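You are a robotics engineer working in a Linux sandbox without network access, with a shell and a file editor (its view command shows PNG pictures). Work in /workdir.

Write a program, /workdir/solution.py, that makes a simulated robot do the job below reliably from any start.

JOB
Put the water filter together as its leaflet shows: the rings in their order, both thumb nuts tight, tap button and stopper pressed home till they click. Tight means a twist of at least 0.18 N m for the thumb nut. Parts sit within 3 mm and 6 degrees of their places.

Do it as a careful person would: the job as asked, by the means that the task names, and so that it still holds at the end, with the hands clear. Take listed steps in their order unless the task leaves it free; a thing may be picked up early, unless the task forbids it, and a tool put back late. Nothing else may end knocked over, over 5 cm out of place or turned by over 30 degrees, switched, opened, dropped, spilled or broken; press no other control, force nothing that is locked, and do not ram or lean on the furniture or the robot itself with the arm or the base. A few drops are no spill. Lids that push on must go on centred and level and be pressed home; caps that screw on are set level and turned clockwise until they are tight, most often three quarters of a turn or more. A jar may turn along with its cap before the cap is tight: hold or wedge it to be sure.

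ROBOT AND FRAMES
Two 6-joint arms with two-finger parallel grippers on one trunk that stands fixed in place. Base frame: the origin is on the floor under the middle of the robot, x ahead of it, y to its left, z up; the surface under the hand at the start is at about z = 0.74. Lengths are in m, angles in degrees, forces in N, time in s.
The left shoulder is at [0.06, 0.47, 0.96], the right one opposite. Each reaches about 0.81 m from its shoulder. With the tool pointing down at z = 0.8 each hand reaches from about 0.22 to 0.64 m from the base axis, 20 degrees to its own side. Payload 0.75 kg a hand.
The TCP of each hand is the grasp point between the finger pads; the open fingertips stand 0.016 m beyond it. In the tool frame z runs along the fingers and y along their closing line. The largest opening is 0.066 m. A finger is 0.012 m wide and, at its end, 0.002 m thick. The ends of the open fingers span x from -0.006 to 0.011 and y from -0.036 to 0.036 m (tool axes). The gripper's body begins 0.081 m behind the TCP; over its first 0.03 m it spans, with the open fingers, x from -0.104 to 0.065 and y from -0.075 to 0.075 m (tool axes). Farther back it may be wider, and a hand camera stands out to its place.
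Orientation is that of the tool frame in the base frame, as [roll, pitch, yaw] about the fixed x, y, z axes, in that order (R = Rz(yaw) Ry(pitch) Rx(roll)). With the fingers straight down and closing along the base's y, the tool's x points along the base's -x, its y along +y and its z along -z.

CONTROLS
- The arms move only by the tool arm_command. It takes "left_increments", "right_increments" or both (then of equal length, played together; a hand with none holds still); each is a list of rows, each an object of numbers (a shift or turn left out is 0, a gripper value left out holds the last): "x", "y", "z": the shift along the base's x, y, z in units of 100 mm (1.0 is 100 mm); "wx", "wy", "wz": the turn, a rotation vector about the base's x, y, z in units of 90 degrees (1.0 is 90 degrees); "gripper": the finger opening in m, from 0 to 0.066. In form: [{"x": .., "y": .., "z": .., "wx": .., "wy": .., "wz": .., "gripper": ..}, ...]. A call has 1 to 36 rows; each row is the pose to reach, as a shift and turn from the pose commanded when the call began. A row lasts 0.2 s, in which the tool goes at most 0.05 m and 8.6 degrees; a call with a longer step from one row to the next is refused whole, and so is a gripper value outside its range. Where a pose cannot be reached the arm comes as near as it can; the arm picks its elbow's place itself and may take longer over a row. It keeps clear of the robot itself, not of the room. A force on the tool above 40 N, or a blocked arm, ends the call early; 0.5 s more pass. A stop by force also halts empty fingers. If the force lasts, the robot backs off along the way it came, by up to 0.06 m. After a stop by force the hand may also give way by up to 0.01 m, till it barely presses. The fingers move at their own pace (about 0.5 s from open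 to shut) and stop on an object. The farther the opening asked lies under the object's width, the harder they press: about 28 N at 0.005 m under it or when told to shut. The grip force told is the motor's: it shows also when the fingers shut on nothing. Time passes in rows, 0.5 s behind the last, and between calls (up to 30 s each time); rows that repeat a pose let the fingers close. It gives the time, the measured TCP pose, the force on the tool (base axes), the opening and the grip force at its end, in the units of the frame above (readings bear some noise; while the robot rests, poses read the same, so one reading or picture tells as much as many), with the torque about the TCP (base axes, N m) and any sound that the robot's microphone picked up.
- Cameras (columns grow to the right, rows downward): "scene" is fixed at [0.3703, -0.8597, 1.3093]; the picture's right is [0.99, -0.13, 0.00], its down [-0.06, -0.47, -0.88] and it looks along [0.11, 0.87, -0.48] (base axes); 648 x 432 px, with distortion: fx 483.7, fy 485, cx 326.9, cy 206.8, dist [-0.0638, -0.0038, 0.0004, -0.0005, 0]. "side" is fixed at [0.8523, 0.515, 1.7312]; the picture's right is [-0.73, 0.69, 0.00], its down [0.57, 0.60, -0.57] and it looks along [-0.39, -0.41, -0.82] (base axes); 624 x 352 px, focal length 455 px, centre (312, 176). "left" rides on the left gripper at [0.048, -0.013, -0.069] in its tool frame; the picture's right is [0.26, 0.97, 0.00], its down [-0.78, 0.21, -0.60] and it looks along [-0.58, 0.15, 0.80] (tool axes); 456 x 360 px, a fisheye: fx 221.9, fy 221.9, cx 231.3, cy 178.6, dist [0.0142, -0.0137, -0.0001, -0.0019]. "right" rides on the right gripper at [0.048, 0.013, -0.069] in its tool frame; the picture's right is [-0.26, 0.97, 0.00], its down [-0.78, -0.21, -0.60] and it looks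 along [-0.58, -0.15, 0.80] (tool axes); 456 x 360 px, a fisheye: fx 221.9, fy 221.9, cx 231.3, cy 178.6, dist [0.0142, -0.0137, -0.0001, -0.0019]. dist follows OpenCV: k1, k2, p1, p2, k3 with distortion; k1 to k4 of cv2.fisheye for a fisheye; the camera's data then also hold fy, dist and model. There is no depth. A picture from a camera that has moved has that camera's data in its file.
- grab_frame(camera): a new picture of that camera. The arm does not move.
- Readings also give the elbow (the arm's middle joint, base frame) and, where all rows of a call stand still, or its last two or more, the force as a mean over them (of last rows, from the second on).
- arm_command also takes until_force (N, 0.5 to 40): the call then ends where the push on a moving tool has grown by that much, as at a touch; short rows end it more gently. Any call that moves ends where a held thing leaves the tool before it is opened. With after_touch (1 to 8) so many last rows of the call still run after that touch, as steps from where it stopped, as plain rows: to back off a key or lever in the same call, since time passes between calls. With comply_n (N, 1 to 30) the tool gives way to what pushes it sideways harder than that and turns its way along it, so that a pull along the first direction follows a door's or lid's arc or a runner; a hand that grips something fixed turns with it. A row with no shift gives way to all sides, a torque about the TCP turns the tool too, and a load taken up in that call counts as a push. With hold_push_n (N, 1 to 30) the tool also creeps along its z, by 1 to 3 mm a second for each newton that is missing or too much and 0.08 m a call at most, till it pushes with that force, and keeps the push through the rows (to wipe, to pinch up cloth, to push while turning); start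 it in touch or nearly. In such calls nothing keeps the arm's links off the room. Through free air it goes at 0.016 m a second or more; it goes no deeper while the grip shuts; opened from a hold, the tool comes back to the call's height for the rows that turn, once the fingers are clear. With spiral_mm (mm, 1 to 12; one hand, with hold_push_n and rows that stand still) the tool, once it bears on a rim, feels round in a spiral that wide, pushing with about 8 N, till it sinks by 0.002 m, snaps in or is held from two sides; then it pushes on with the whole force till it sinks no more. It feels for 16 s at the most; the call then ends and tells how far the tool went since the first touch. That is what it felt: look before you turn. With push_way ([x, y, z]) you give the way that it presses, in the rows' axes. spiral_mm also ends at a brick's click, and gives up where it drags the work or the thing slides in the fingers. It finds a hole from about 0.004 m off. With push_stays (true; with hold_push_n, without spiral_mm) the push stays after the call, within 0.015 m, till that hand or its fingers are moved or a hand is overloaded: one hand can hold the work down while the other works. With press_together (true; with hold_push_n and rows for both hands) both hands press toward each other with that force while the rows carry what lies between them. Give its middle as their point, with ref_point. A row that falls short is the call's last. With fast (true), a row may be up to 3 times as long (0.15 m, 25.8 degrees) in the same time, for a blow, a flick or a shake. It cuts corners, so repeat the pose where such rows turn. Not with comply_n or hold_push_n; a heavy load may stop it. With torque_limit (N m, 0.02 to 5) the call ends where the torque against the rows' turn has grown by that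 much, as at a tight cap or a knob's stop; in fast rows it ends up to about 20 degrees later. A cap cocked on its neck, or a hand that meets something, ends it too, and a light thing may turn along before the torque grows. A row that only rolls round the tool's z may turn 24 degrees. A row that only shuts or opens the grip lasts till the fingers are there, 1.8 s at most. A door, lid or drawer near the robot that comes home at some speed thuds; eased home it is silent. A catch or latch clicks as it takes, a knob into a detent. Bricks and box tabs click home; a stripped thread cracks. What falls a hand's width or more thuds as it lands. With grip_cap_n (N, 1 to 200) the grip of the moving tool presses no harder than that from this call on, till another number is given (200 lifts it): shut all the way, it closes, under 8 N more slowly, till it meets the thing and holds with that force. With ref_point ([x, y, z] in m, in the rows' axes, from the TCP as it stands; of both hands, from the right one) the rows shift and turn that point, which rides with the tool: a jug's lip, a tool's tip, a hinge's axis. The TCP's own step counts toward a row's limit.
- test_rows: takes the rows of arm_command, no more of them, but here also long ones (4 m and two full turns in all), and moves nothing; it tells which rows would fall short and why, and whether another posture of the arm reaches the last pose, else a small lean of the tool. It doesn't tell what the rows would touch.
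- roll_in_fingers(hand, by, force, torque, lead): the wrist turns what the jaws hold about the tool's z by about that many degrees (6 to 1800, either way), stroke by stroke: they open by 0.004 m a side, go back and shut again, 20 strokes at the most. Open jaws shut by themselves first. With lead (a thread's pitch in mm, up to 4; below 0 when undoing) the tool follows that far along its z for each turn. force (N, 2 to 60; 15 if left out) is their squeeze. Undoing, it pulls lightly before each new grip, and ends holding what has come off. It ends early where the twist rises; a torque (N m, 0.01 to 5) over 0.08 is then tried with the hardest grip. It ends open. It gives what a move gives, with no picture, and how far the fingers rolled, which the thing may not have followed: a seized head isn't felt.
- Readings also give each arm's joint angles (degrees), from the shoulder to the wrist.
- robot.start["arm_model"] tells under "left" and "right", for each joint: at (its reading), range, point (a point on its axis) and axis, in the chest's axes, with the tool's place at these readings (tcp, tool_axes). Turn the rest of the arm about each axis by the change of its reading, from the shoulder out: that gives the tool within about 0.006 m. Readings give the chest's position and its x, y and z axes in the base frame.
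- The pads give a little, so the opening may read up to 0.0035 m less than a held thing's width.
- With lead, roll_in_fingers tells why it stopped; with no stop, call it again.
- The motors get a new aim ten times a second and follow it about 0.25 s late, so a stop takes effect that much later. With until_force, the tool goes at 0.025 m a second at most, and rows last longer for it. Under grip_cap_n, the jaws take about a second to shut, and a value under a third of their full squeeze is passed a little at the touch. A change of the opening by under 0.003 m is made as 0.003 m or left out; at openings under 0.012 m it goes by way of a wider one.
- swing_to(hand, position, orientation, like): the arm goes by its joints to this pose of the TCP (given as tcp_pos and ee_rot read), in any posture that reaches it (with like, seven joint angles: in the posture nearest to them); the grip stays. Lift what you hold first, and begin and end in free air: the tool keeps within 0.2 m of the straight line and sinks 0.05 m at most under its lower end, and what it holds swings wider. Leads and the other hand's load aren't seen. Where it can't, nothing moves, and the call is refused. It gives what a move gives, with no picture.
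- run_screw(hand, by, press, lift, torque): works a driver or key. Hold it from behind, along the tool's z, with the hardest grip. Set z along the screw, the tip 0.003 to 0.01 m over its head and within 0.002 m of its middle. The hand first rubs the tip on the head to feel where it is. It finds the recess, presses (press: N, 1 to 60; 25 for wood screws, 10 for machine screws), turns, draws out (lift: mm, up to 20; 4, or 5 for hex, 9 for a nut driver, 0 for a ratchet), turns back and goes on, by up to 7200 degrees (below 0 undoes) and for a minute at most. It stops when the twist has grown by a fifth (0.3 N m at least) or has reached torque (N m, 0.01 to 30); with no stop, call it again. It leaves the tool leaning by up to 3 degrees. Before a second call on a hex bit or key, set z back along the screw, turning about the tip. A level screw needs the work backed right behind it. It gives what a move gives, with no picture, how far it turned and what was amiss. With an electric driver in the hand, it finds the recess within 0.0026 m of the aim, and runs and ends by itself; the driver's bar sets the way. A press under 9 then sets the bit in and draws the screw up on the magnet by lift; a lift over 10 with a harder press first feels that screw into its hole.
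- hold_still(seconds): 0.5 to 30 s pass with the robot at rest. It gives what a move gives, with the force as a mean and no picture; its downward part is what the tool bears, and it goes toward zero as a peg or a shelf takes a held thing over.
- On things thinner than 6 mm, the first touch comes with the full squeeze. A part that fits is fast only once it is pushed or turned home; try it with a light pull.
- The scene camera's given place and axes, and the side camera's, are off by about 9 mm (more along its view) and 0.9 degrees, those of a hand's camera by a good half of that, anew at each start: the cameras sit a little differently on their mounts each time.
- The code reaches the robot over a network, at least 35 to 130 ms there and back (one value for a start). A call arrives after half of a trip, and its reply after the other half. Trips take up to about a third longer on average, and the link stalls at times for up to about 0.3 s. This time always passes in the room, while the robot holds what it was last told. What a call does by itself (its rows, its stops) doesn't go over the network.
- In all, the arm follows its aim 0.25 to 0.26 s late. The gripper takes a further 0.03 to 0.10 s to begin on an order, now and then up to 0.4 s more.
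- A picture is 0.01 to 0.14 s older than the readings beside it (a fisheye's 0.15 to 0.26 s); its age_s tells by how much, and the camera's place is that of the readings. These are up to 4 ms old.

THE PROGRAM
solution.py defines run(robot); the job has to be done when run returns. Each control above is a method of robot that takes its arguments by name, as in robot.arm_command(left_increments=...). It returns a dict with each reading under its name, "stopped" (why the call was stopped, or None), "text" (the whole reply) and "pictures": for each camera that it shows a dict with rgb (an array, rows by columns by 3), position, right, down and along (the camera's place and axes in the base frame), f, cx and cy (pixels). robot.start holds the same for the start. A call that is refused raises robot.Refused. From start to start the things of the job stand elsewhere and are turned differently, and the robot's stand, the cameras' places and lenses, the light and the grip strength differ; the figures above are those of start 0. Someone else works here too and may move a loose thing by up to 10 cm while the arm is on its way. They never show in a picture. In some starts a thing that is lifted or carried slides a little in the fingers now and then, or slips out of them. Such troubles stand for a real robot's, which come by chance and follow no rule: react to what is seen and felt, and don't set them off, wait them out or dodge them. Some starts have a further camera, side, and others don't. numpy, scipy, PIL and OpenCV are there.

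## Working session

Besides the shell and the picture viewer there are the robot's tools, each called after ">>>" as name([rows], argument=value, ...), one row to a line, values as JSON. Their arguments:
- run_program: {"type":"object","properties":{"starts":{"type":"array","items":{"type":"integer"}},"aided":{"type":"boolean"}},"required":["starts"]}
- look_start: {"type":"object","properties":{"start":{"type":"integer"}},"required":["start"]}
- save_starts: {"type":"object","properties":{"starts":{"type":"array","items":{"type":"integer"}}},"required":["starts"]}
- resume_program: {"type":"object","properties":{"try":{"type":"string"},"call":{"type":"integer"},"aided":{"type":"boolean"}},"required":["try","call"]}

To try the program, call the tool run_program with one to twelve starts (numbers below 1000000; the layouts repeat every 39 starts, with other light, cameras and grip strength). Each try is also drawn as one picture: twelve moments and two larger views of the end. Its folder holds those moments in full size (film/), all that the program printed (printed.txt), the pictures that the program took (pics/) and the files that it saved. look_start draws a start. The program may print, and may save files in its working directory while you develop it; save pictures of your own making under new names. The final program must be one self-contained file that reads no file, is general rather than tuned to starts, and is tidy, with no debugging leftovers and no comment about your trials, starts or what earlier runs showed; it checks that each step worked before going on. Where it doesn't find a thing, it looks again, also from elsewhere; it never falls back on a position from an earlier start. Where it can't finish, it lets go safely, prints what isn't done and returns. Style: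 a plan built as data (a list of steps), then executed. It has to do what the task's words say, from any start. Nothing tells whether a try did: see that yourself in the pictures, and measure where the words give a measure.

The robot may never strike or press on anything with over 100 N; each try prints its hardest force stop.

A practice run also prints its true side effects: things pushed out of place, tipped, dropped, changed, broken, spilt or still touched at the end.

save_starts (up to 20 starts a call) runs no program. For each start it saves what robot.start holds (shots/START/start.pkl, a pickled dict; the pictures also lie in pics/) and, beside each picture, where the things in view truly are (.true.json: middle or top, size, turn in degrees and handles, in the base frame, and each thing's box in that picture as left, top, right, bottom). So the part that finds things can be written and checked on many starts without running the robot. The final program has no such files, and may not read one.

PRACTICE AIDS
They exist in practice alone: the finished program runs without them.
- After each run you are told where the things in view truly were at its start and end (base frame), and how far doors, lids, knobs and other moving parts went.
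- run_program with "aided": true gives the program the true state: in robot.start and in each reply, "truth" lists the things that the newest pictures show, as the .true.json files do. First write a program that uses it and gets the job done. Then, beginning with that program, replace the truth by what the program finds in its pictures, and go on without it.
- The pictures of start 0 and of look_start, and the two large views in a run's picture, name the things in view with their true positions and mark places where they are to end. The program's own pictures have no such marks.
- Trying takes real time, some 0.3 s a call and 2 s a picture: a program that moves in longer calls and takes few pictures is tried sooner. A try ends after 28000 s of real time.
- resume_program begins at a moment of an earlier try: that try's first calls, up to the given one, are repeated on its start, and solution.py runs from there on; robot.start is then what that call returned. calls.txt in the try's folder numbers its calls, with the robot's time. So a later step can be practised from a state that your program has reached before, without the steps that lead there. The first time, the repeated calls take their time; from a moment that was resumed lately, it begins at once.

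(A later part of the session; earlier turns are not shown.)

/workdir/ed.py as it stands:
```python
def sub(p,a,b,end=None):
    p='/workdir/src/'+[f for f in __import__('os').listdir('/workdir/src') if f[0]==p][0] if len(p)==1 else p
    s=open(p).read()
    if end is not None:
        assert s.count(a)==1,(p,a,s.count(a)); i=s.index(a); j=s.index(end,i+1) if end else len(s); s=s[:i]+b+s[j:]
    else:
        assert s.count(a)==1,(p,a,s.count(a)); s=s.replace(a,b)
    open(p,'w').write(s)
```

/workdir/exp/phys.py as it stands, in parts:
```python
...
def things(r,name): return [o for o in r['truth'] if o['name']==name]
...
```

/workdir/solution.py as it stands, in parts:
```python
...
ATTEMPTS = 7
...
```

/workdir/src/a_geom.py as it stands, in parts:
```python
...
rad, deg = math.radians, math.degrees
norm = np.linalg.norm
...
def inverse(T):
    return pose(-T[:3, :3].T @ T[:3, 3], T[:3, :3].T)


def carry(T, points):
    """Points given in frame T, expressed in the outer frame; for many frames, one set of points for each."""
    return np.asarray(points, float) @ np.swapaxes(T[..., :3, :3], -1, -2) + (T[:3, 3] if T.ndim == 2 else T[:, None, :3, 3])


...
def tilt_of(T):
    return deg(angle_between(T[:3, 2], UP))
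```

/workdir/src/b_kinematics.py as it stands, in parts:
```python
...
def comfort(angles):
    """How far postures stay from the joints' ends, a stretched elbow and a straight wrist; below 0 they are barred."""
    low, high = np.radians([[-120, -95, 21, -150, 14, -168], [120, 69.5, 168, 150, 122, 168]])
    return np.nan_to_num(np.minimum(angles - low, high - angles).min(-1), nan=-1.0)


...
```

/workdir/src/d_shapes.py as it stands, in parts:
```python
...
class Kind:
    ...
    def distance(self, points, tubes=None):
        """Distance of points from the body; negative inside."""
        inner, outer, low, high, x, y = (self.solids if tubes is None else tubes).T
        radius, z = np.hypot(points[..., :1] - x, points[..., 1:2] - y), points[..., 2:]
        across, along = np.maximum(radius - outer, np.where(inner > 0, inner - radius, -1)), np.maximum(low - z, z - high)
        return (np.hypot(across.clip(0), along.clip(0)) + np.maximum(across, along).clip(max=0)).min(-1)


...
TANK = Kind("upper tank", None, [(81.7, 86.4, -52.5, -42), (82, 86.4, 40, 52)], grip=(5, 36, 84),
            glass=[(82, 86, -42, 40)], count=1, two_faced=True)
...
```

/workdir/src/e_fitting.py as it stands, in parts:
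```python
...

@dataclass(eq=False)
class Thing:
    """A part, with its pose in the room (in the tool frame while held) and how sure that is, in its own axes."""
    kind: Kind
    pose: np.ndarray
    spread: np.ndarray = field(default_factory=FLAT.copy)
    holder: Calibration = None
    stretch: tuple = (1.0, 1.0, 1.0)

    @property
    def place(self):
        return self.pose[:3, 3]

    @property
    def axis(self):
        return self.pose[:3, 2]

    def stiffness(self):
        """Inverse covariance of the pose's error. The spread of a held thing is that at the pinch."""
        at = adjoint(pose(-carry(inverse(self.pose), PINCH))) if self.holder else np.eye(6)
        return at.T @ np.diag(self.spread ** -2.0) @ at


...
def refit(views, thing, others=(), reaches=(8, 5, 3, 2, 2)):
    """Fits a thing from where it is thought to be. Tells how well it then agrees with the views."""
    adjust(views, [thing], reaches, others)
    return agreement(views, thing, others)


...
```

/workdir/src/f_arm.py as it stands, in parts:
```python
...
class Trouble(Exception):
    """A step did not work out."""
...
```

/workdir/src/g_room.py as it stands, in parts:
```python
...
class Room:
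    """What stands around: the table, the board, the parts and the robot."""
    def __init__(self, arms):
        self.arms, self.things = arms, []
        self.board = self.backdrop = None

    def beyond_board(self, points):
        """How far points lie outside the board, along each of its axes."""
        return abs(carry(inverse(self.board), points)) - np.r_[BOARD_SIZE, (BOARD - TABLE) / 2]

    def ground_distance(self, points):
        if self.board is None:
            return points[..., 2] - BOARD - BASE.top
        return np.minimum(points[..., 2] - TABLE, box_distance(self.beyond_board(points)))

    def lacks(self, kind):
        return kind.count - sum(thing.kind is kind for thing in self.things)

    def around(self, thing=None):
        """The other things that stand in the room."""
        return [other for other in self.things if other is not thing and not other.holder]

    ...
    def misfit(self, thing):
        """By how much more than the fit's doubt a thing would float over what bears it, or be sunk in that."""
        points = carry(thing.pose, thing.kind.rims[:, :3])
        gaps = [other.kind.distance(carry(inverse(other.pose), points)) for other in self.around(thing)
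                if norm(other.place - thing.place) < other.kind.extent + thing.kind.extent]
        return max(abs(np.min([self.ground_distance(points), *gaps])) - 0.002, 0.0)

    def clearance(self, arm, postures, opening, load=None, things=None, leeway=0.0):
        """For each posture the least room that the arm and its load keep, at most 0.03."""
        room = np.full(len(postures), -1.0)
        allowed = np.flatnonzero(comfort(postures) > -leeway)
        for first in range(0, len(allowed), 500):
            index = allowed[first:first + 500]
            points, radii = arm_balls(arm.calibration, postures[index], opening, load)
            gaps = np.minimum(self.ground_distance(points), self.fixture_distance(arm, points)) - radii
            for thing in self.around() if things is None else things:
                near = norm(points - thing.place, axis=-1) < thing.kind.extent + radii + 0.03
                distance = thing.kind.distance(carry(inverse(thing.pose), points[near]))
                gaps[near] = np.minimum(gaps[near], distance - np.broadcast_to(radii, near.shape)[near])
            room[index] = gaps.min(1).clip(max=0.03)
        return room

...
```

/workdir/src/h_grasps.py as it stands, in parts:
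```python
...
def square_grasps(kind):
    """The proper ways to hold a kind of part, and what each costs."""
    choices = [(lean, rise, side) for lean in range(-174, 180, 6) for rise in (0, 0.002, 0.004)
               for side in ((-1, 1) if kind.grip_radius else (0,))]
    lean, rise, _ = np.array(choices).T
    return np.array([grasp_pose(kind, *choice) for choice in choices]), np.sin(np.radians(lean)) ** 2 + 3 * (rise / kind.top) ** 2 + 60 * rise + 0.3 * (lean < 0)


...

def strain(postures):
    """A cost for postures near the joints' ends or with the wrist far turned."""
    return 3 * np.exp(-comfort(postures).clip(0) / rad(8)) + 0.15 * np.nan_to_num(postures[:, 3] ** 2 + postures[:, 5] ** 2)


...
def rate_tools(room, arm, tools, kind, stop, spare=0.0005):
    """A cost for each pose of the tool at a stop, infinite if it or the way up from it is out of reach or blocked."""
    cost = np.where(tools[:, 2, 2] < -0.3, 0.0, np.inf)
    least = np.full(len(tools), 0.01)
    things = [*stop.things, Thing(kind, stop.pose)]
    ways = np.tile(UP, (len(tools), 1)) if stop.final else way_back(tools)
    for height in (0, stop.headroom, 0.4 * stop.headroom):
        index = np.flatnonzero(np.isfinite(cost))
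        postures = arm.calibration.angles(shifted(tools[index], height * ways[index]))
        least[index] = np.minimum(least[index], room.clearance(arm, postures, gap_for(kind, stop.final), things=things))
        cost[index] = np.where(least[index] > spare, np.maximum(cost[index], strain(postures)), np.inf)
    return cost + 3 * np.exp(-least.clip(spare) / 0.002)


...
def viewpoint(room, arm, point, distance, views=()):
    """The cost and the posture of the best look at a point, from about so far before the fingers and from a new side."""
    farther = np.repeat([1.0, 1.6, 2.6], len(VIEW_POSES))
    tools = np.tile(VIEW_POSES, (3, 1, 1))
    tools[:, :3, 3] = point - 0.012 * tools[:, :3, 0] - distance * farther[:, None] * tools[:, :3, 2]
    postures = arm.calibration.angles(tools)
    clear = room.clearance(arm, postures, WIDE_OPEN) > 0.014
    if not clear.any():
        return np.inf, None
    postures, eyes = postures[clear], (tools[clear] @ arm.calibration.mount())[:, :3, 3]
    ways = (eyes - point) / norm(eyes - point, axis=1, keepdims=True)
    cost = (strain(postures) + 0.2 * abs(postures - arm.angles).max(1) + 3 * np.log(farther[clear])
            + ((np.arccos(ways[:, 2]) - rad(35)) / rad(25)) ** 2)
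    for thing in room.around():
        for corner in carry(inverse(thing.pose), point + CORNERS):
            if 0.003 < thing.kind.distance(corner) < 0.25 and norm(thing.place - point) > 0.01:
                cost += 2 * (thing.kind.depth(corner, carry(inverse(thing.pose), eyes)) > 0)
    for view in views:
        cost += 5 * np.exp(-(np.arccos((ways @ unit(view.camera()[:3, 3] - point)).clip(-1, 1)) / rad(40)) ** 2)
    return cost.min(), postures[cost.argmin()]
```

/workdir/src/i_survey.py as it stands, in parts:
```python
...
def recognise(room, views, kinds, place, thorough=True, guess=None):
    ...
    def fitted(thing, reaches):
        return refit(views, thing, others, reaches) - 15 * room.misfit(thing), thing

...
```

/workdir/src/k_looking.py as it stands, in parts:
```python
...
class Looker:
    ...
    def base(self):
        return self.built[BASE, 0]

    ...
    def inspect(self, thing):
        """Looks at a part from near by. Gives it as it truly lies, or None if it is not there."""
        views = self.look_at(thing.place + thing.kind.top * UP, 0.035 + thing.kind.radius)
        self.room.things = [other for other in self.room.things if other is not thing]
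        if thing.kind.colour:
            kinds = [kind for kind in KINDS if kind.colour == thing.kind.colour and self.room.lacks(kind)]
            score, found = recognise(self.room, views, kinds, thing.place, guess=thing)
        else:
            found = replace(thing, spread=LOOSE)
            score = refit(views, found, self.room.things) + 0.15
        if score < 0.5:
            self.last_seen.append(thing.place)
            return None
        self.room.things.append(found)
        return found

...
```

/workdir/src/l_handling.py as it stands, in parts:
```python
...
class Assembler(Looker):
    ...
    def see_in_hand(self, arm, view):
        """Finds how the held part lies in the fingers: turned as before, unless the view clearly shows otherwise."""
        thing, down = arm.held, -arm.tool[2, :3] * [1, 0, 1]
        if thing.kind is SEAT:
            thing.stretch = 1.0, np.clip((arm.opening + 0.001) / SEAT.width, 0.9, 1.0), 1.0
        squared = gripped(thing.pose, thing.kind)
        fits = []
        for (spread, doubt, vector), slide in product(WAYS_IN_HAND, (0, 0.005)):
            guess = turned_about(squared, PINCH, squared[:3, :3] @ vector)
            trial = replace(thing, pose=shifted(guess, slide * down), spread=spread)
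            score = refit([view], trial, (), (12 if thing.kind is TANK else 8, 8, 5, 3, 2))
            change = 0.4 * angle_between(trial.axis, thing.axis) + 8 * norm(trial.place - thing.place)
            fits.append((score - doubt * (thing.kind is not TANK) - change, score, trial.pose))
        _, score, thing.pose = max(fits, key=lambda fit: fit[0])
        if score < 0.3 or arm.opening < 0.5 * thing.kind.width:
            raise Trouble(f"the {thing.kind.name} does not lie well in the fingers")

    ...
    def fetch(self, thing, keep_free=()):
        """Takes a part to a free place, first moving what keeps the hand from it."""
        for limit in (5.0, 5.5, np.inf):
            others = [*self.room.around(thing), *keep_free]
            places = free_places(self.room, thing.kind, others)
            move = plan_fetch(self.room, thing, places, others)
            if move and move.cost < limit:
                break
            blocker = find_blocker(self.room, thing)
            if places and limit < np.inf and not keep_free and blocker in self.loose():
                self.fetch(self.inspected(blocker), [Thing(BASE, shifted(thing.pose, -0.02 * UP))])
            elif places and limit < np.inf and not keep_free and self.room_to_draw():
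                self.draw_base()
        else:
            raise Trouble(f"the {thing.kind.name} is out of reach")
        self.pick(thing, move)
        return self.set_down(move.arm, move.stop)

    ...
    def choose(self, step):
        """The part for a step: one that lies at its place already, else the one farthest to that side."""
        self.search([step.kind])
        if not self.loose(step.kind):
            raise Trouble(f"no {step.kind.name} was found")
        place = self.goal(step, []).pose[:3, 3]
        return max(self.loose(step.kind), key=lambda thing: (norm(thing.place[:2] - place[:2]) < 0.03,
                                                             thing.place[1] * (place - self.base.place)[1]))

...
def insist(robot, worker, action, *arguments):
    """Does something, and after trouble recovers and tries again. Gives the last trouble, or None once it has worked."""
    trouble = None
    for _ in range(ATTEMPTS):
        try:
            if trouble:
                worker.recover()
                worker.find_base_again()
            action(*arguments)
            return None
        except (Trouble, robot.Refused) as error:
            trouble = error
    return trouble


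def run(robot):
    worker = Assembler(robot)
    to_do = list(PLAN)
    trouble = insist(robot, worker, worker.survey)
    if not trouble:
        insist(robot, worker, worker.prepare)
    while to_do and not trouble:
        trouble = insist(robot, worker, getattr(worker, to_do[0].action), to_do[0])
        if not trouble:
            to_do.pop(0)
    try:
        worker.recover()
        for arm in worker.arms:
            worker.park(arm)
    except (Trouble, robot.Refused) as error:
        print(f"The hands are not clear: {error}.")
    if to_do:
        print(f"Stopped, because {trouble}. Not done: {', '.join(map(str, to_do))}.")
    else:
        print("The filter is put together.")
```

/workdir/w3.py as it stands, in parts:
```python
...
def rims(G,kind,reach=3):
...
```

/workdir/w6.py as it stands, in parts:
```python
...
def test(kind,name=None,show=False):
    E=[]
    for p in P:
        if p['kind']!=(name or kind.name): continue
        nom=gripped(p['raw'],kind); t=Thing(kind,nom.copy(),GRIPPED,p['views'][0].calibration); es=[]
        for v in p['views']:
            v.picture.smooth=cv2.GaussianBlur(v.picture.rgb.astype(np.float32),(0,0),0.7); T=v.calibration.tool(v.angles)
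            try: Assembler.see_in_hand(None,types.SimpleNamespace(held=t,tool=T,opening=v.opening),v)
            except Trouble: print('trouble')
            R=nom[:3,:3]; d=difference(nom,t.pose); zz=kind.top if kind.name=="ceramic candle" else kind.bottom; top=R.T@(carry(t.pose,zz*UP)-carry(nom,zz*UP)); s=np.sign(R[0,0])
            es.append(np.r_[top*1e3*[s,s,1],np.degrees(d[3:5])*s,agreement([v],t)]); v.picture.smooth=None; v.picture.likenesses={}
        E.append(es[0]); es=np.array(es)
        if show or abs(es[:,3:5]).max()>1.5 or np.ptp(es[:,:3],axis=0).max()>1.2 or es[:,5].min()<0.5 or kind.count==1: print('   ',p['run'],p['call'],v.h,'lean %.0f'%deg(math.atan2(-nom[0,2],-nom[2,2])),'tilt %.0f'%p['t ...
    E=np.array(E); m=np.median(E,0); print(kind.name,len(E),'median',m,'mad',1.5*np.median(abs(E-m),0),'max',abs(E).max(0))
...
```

View /workdir/v/a.png

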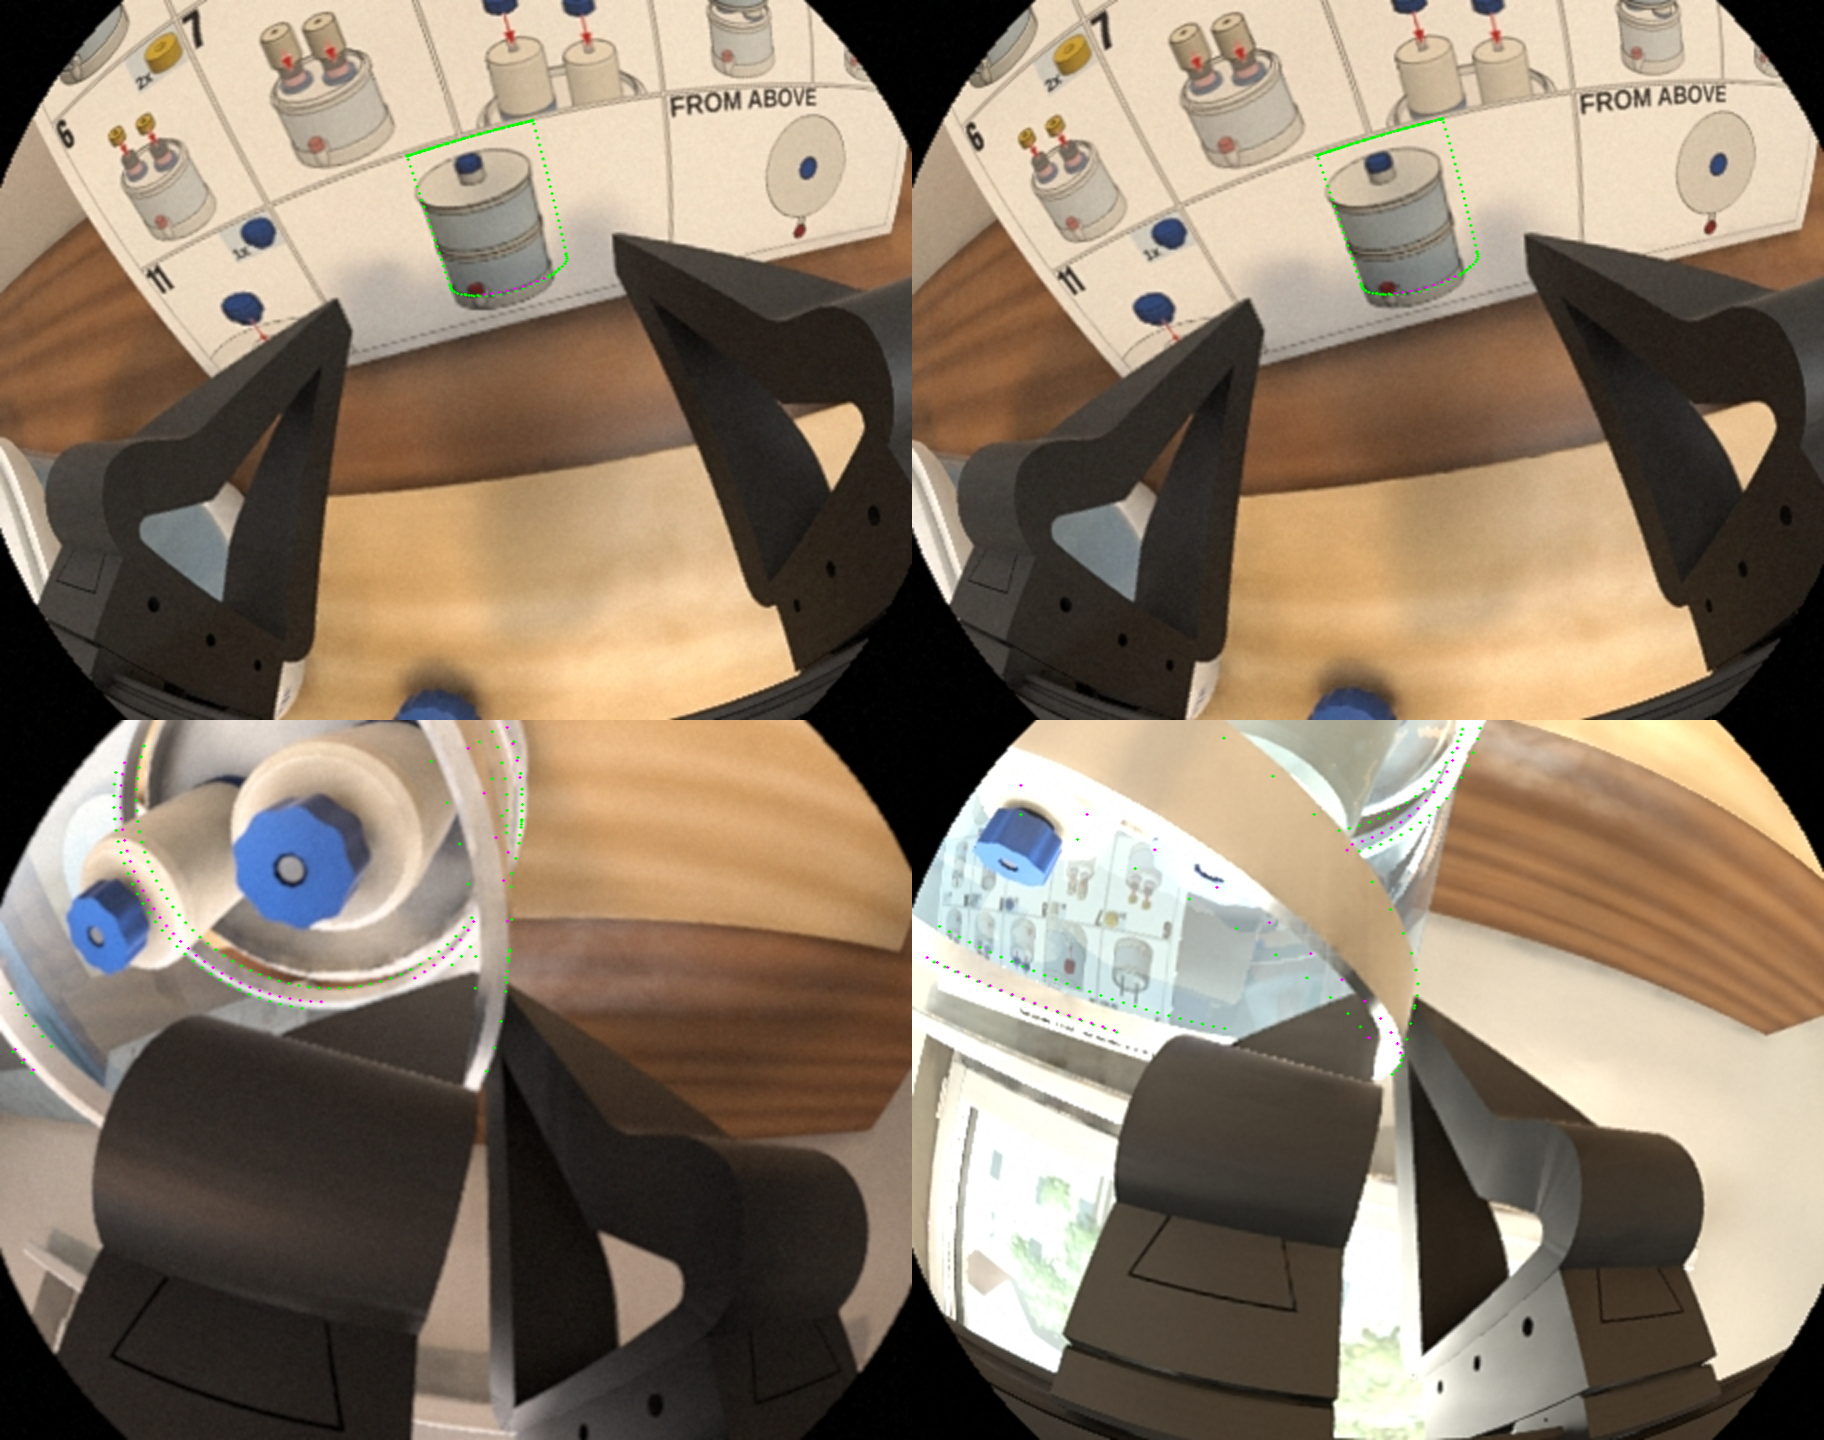

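```bash
cd /workdir; python - <<'E'
from ed import sub
sub('g','''        """By how much more than the fit's doubt''','''        """From 0 up, how unlikely a thing's pose is: floating over what bears it, sunk in that, or toppling."""
        points, tilt = carry(thing.pose, thing.kind.rims[:, :3]), tilt_of(thing.pose)
        gap = min([other.kind.distance(carry(inverse(other.pose), points)).min() for other in self.around(thing)], default=1.0)
        propped = gap < 0.005 or abs(self.beyond_board(thing.place)[:2].max()) < thing.kind.extent
        toppling = not propped and (3 < tilt < 50 or 128 < tilt < 177)
        return 15 * max(abs(min(gap, self.ground_distance(points).min())) - 0.002, 0.0) + 0.25 * toppling

    def strain(self, postures):
        """A cost for postures near the joints' ends or with the wrist far turned. The whim lets a new attempt differ."""
        return 3 * np.exp(-comfort(postures).clip(0) / rad(8)) + np.nan_to_num(
            0.15 * (postures[:, 3] ** 2 + postures[:, 5] ** 2) + 1.5 * np.sin(postures @ self.whim) ** 2)

''','    def clearance(')
sub('g','        self.board = self.backdrop = None\n','        self.board = self.backdrop = None\n        self.whim = np.zeros(6)\n')
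sub('g','sum(thing.kind is kind for thing in self.things)','sum(thing.kind is kind and not thing.doubted for thing in self.things)')
sub('g','return kind.count - sum(thing.kind is kind and not thing.doubted for thing in self.things)','return sum(thing.kind is kind and not thing.doubted for thing in self.things) < kind.count')
sub('e','    stretch: tuple = (1.0, 1.0, 1.0)\n','    stretch: tuple = (1.0, 1.0, 1.0)\n    doubted: bool = False\n')
sub('i','- 15 * room.misfit(thing)','- room.misfit(thing)')
sub('h','def strain(postures):','','@dataclass\nclass Stop')
sub('h','np.maximum(cost[index], strain(postures))','np.maximum(cost[index], room.strain(postures))')
sub('h','cost = (strain(postures)','cost = (room.strain(postures)')
sub('k','''        self.room.things = [other for other in self.room.things if other is not thing]
''','''        known = thing in self.room.things
        self.room.things = [other for other in self.room.things if other is not thing]
''')
sub('k','''            score = refit(views, found, self.room.things) + 0.15
        if score < 0.5:''','''            score = refit(views, found, self.room.things)
        if score < (0.35 if known and norm(found.place - thing.place) < 0.0025 else 0.5):''')
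sub('k','''        self.room.things.append(found)
''','''        found.doubted = False
        self.room.things.append(found)
''')
sub('l','''        else:
            raise Trouble(f"the {thing.kind.name} is out of reach")
        self.pick''','''        else:
            thing.doubted = True
            raise Trouble(f"the {thing.kind.name} is out of reach")
        self.pick''')
sub('l','''key=lambda thing: (norm(thing.place[:2] - place[:2]) < 0.03,
                                                             thing.place[1] * (place - self.base.place)[1]))''','''key=lambda thing: (
            not thing.doubted, norm(thing.place[:2] - place[:2]) < 0.03, thing.place[1] * (place - self.base.place)[1]))''')
sub('l','''        fits = []
        for (spread''','''        fits, others = [], self.room.around() if thing.kind is TANK else ()
        for (spread''')
sub('l','score = refit([view], trial, (), (12 if','score = refit([view], trial, others, (12 if')
sub('l','''    for _ in range(ATTEMPTS):
        try:''','''    for attempt in range(ATTEMPTS):
        worker.room.whim = np.random.default_rng(attempt).normal(0, 2, 6) * (attempt > 1)
        try:''')
sub('l','''        print(f"Stopped, because''','''        print(f"Stopped, because''')
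sub('h','+ 0.3 * (lean < 0)\n','+ 0.7 * (lean < 0)\n')
sub('/workdir/w6.py','Assembler.see_in_hand(None,','Assembler.see_in_hand(types.SimpleNamespace(room=Room([])),')
E
grep -n "lacks" src/*.py | cut -c1-140; cat t3.py; cat par.sh; ./par.sh t3.py 11 13 20 26 28 35 6 12 29 37
```

```text
src/g_room.py:76:    def lacks(self, kind):
src/i_survey.py:205:    if room.lacks(BASE):
src/i_survey.py:208:        if room.lacks(kind):
src/i_survey.py:232:        kinds = [kind for kind in KINDS if kind.colour == colour and room.lacks(kind)]
src/i_survey.py:239:    return [thing for _, _, thing in sorted(doubtful, key=lambda fit: -fit[0]) if room.lacks(thing.kind)]
src/k_looking.py:97:            kinds = [kind for kind in KINDS if kind.colour == thing.kind.colour and self.room.lacks(kind)]
src/k_looking.py:111:            if self.room.lacks(guess.kind) and self.room.gap_at(guess.place) > 0.004 and not self.inspect(guess):
src/k_looking.py:118:            if not any(self.room.lacks(kind) for kind in kinds):
from dev import *
import dev, types
for s in sys.argv[1:]:
    V,cals,log=survey_views(glob.glob(f'runs/03[0-3]_start{s}')[0]); t0=time.time(); T=truth(int(s)%39); room=Room([types.SimpleNamespace(calibration=c) for c in cals.values()])
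    def dbg(col,p,sc,t):
        o=min(T,key=lambda o:norm(np.array(o['centre'][:2])-p)); d=norm(np.array(o['centre'][:2])-p)
        open(f'/tmp/seeds{s}','a').write(f"{s} {col} {p} true {o['name'][:8] if d<0.025 else '-'} {o['tilt'] if d<0.025 else ''} : {t.kind.name[:4]} {sc:.2f} t{tilt_of(t.pose):.0f}\n")
    dev.DEBUG=dbg; open(f'/tmp/seeds{s}','w')
    D=take_stock(room,V)
    print(s,judge(room,V,T),'board',difference(room.things[0].pose@spun(math.pi),room.board)[[0,1,5]]*[1e3,1e3,57.3],[(t.kind.name,t.place) for t in D],f'{time.time()-t0:.0f}s',flush=True)
#!/bin/bash
# usage: par.sh script.py args...   (splits args over two processes)
export OMP_NUM_THREADS=1 OPENBLAS_NUM_THREADS=1; S=$1; shift; A=(); B=(); i=0
for x in "$@"; do if [ $((i%2)) = 0 ]; then A+=($x); else B+=($x); fi; i=$((i+1)); done
python $S "${A[@]}" > /tmp/o1 2>&1 & python $S "${B[@]}" > /tmp/o2 2>&1; wait; cat /tmp/o1 /tmp/o2
11 G[ 0.  -0.   0.4][ 5.3  3.6 -0.2] worst 1.9 | base [ 0.   0.3 -0.2  0.3] | btn[0.67 0.16 0.75] 88 a0.71 board [-39.35   0.59  -0.23] [] 42s
20 G[0.  0.1 0.1][-0.1  2.  -0.2] worst 0.9 | base [ 0.4  0.2 -0.4  0.1] | minera e0.7 tilt 0/0 a0.51 | btn[0.49 0.08 0.76] 0 a0.74 | sand r e0.4 tilt 0/0 a0.53 | LACKS sand ring board [-72.78 -11.47  -0.28] [('sand ring', array([0.34, 0.21, 0.76])), ('sand ring', array([0.28, 0.28, 0.75])), ('sand ring', array([0.26, 0.51, 0.75]))] 40s
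28 G[0.  0.1 0.9][ 3.1  7.6 -0.2] worst 1.6 | base [-0.7 -0.5 -0.4  0.3] | rubber e1.6 tilt 13/23 a0.64 | btn[0.44 0.35 0.76] 0 a0.79 board [-41.67  -1.08  -0.13] [] 43s
6 G[ 0.  -0.1 -0.3][-1.7 -0.1 -0.1] worst 1.8 | base [ 0.2 -0.2 -0.  -0.4] | btn[0.49 0.05 0.76] 0 a0.71 board [-39.55  -0.1    0.13] [] 39s
29 G[0.  0.  0.1][-1.1 -0.3 -0.1] worst 1.3 | base [ 0.1  0.3 -0.2  0. ] | rubber e1.1 tilt 13/20 a0.73 | btn[ 0.58 -0.18  0.76] 0 a0.73 board [-39.33   0.28   0.05] [] 38s
13 G[0.  0.  0.1][ 1.1  1.6 -0.1] worst 0.9 | base [-0.9 -0.5 -0.8 -0. ] | btn[ 0.57 -0.02  0.76] 6 a0.79 board [-43.56   1.36  -0.12] [] 39s
26 G[ 0.  -0.1  0. ][-1.2 -1.  -0.1] worst 1.4 | base [-0.6 -0.6 -0.1  0.5] | rubber e1.2 tilt 11/20 a0.68 | thumb  e0.8 tilt 0/180 a0.70 | btn[0.45 0.33 0.76] 0 a0.79 board [-40.21  -0.42   0.08] [] 35s
35 G[0.  0.1 0.5][-3.   4.4 -0.3] worst 4.9 | base [-0.2  0.1 -0.1 -0.1] | filler e4.9 tilt 27/33 a0.65 | btn[0.26 0.27 0.76] 0 a0.68 | LACKS carbon ring board [-39.86  -0.3    0.08] [('carbon ring', array([ 0.17, -0.31,  0.76])), ('carbon ring', array([ 0.17, -0.36,  0.76])), ('carbon ring', array([ 0.17, -0.26,  0.76])), ('carbon ring', array([ 0.17, -0.38,  0.76]))] 47s
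12 G[0.  0.  0.5][ 5.   2.5 -0.3] worst 1.5 | base [-0.3 -0.7 -0.2  0.5] | btn[ 0.62 -0.04  0.75] 87 a0.70 board [-39.53  -0.43   0.04] [] 41s
37 G[ 0.   0.  -0.7][-3.1 -1.4 -0.2] worst 1.0 | base [-0.   0.3 -0.3 -0.4] | btn[ 0.63 -0.03  0.75] 96 a0.72 board [-39.07   0.55  -0.06] [] 37s
```

```bash
cd /workdir; ls; wc -l src/*; cat mk.sh; ls runs | tail -8; free -m
```

```text
__pycache__
an1.py
cal1.py
cal2.out
cal2.pkl
cal2.py
cal3.py
cal4.py
cal5.py
cals.json
col1.py
dev.py
dev_fit.py
ed.py
exp
fing.pkl
fing1.py
fing2.py
fing3.pkl
fing3.py
fing4.py
fing5.py
fing6.py
fr1.py
fr2.py
g1.py
g2.py
lib_dev.py
mk.sh
par.sh
pics
rooms
runs
shots
shp1.pkl
shp1.py
shp2.py
shp3.py
solution.py
src
start0
stiff1.py
stiff2.py
stiff3.py
summ.py
sv1.py
t1.py
t2.py
t3.py
t4.py
t5.py
t6.py
t7.py
t8.py
u1.py
u10.py
u11.py
u12.py
u13.py
u14.py
u2.py
u3.py
u4.py
u5.py
u6.py
u7.py
u8.py
u9.py
v
w1.py
w2.py
w3.py
w4.py
w5.py
w6.py
x1.py
x2.py
x3.py
x4.py
x5.py
x6.py
x7.py
   111 src/a_geom.py
    91 src/b_kinematics.py
   136 src/c_camera.py
    98 src/d_shapes.py
   207 src/e_fitting.py
   181 src/f_arm.py
   143 src/g_room.py
   205 src/h_grasps.py
   266 src/i_survey.py
    47 src/j_plan.py
   182 src/k_looking.py
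   420 src/l_handling.py
  2087 total
#!/bin/bash
cd /workdir; cat src/*.py exp/log.py "$@" > solution.py; python -m py_compile solution.py
038_start20
038_start3
038_start7
038_start9
039_start0
039_start2
039_start20
039_start9
               total        used        free      shared  buff/cache   available
Mem:            3984         360        3235          13         623        3624
Swap:              0           0           0
```

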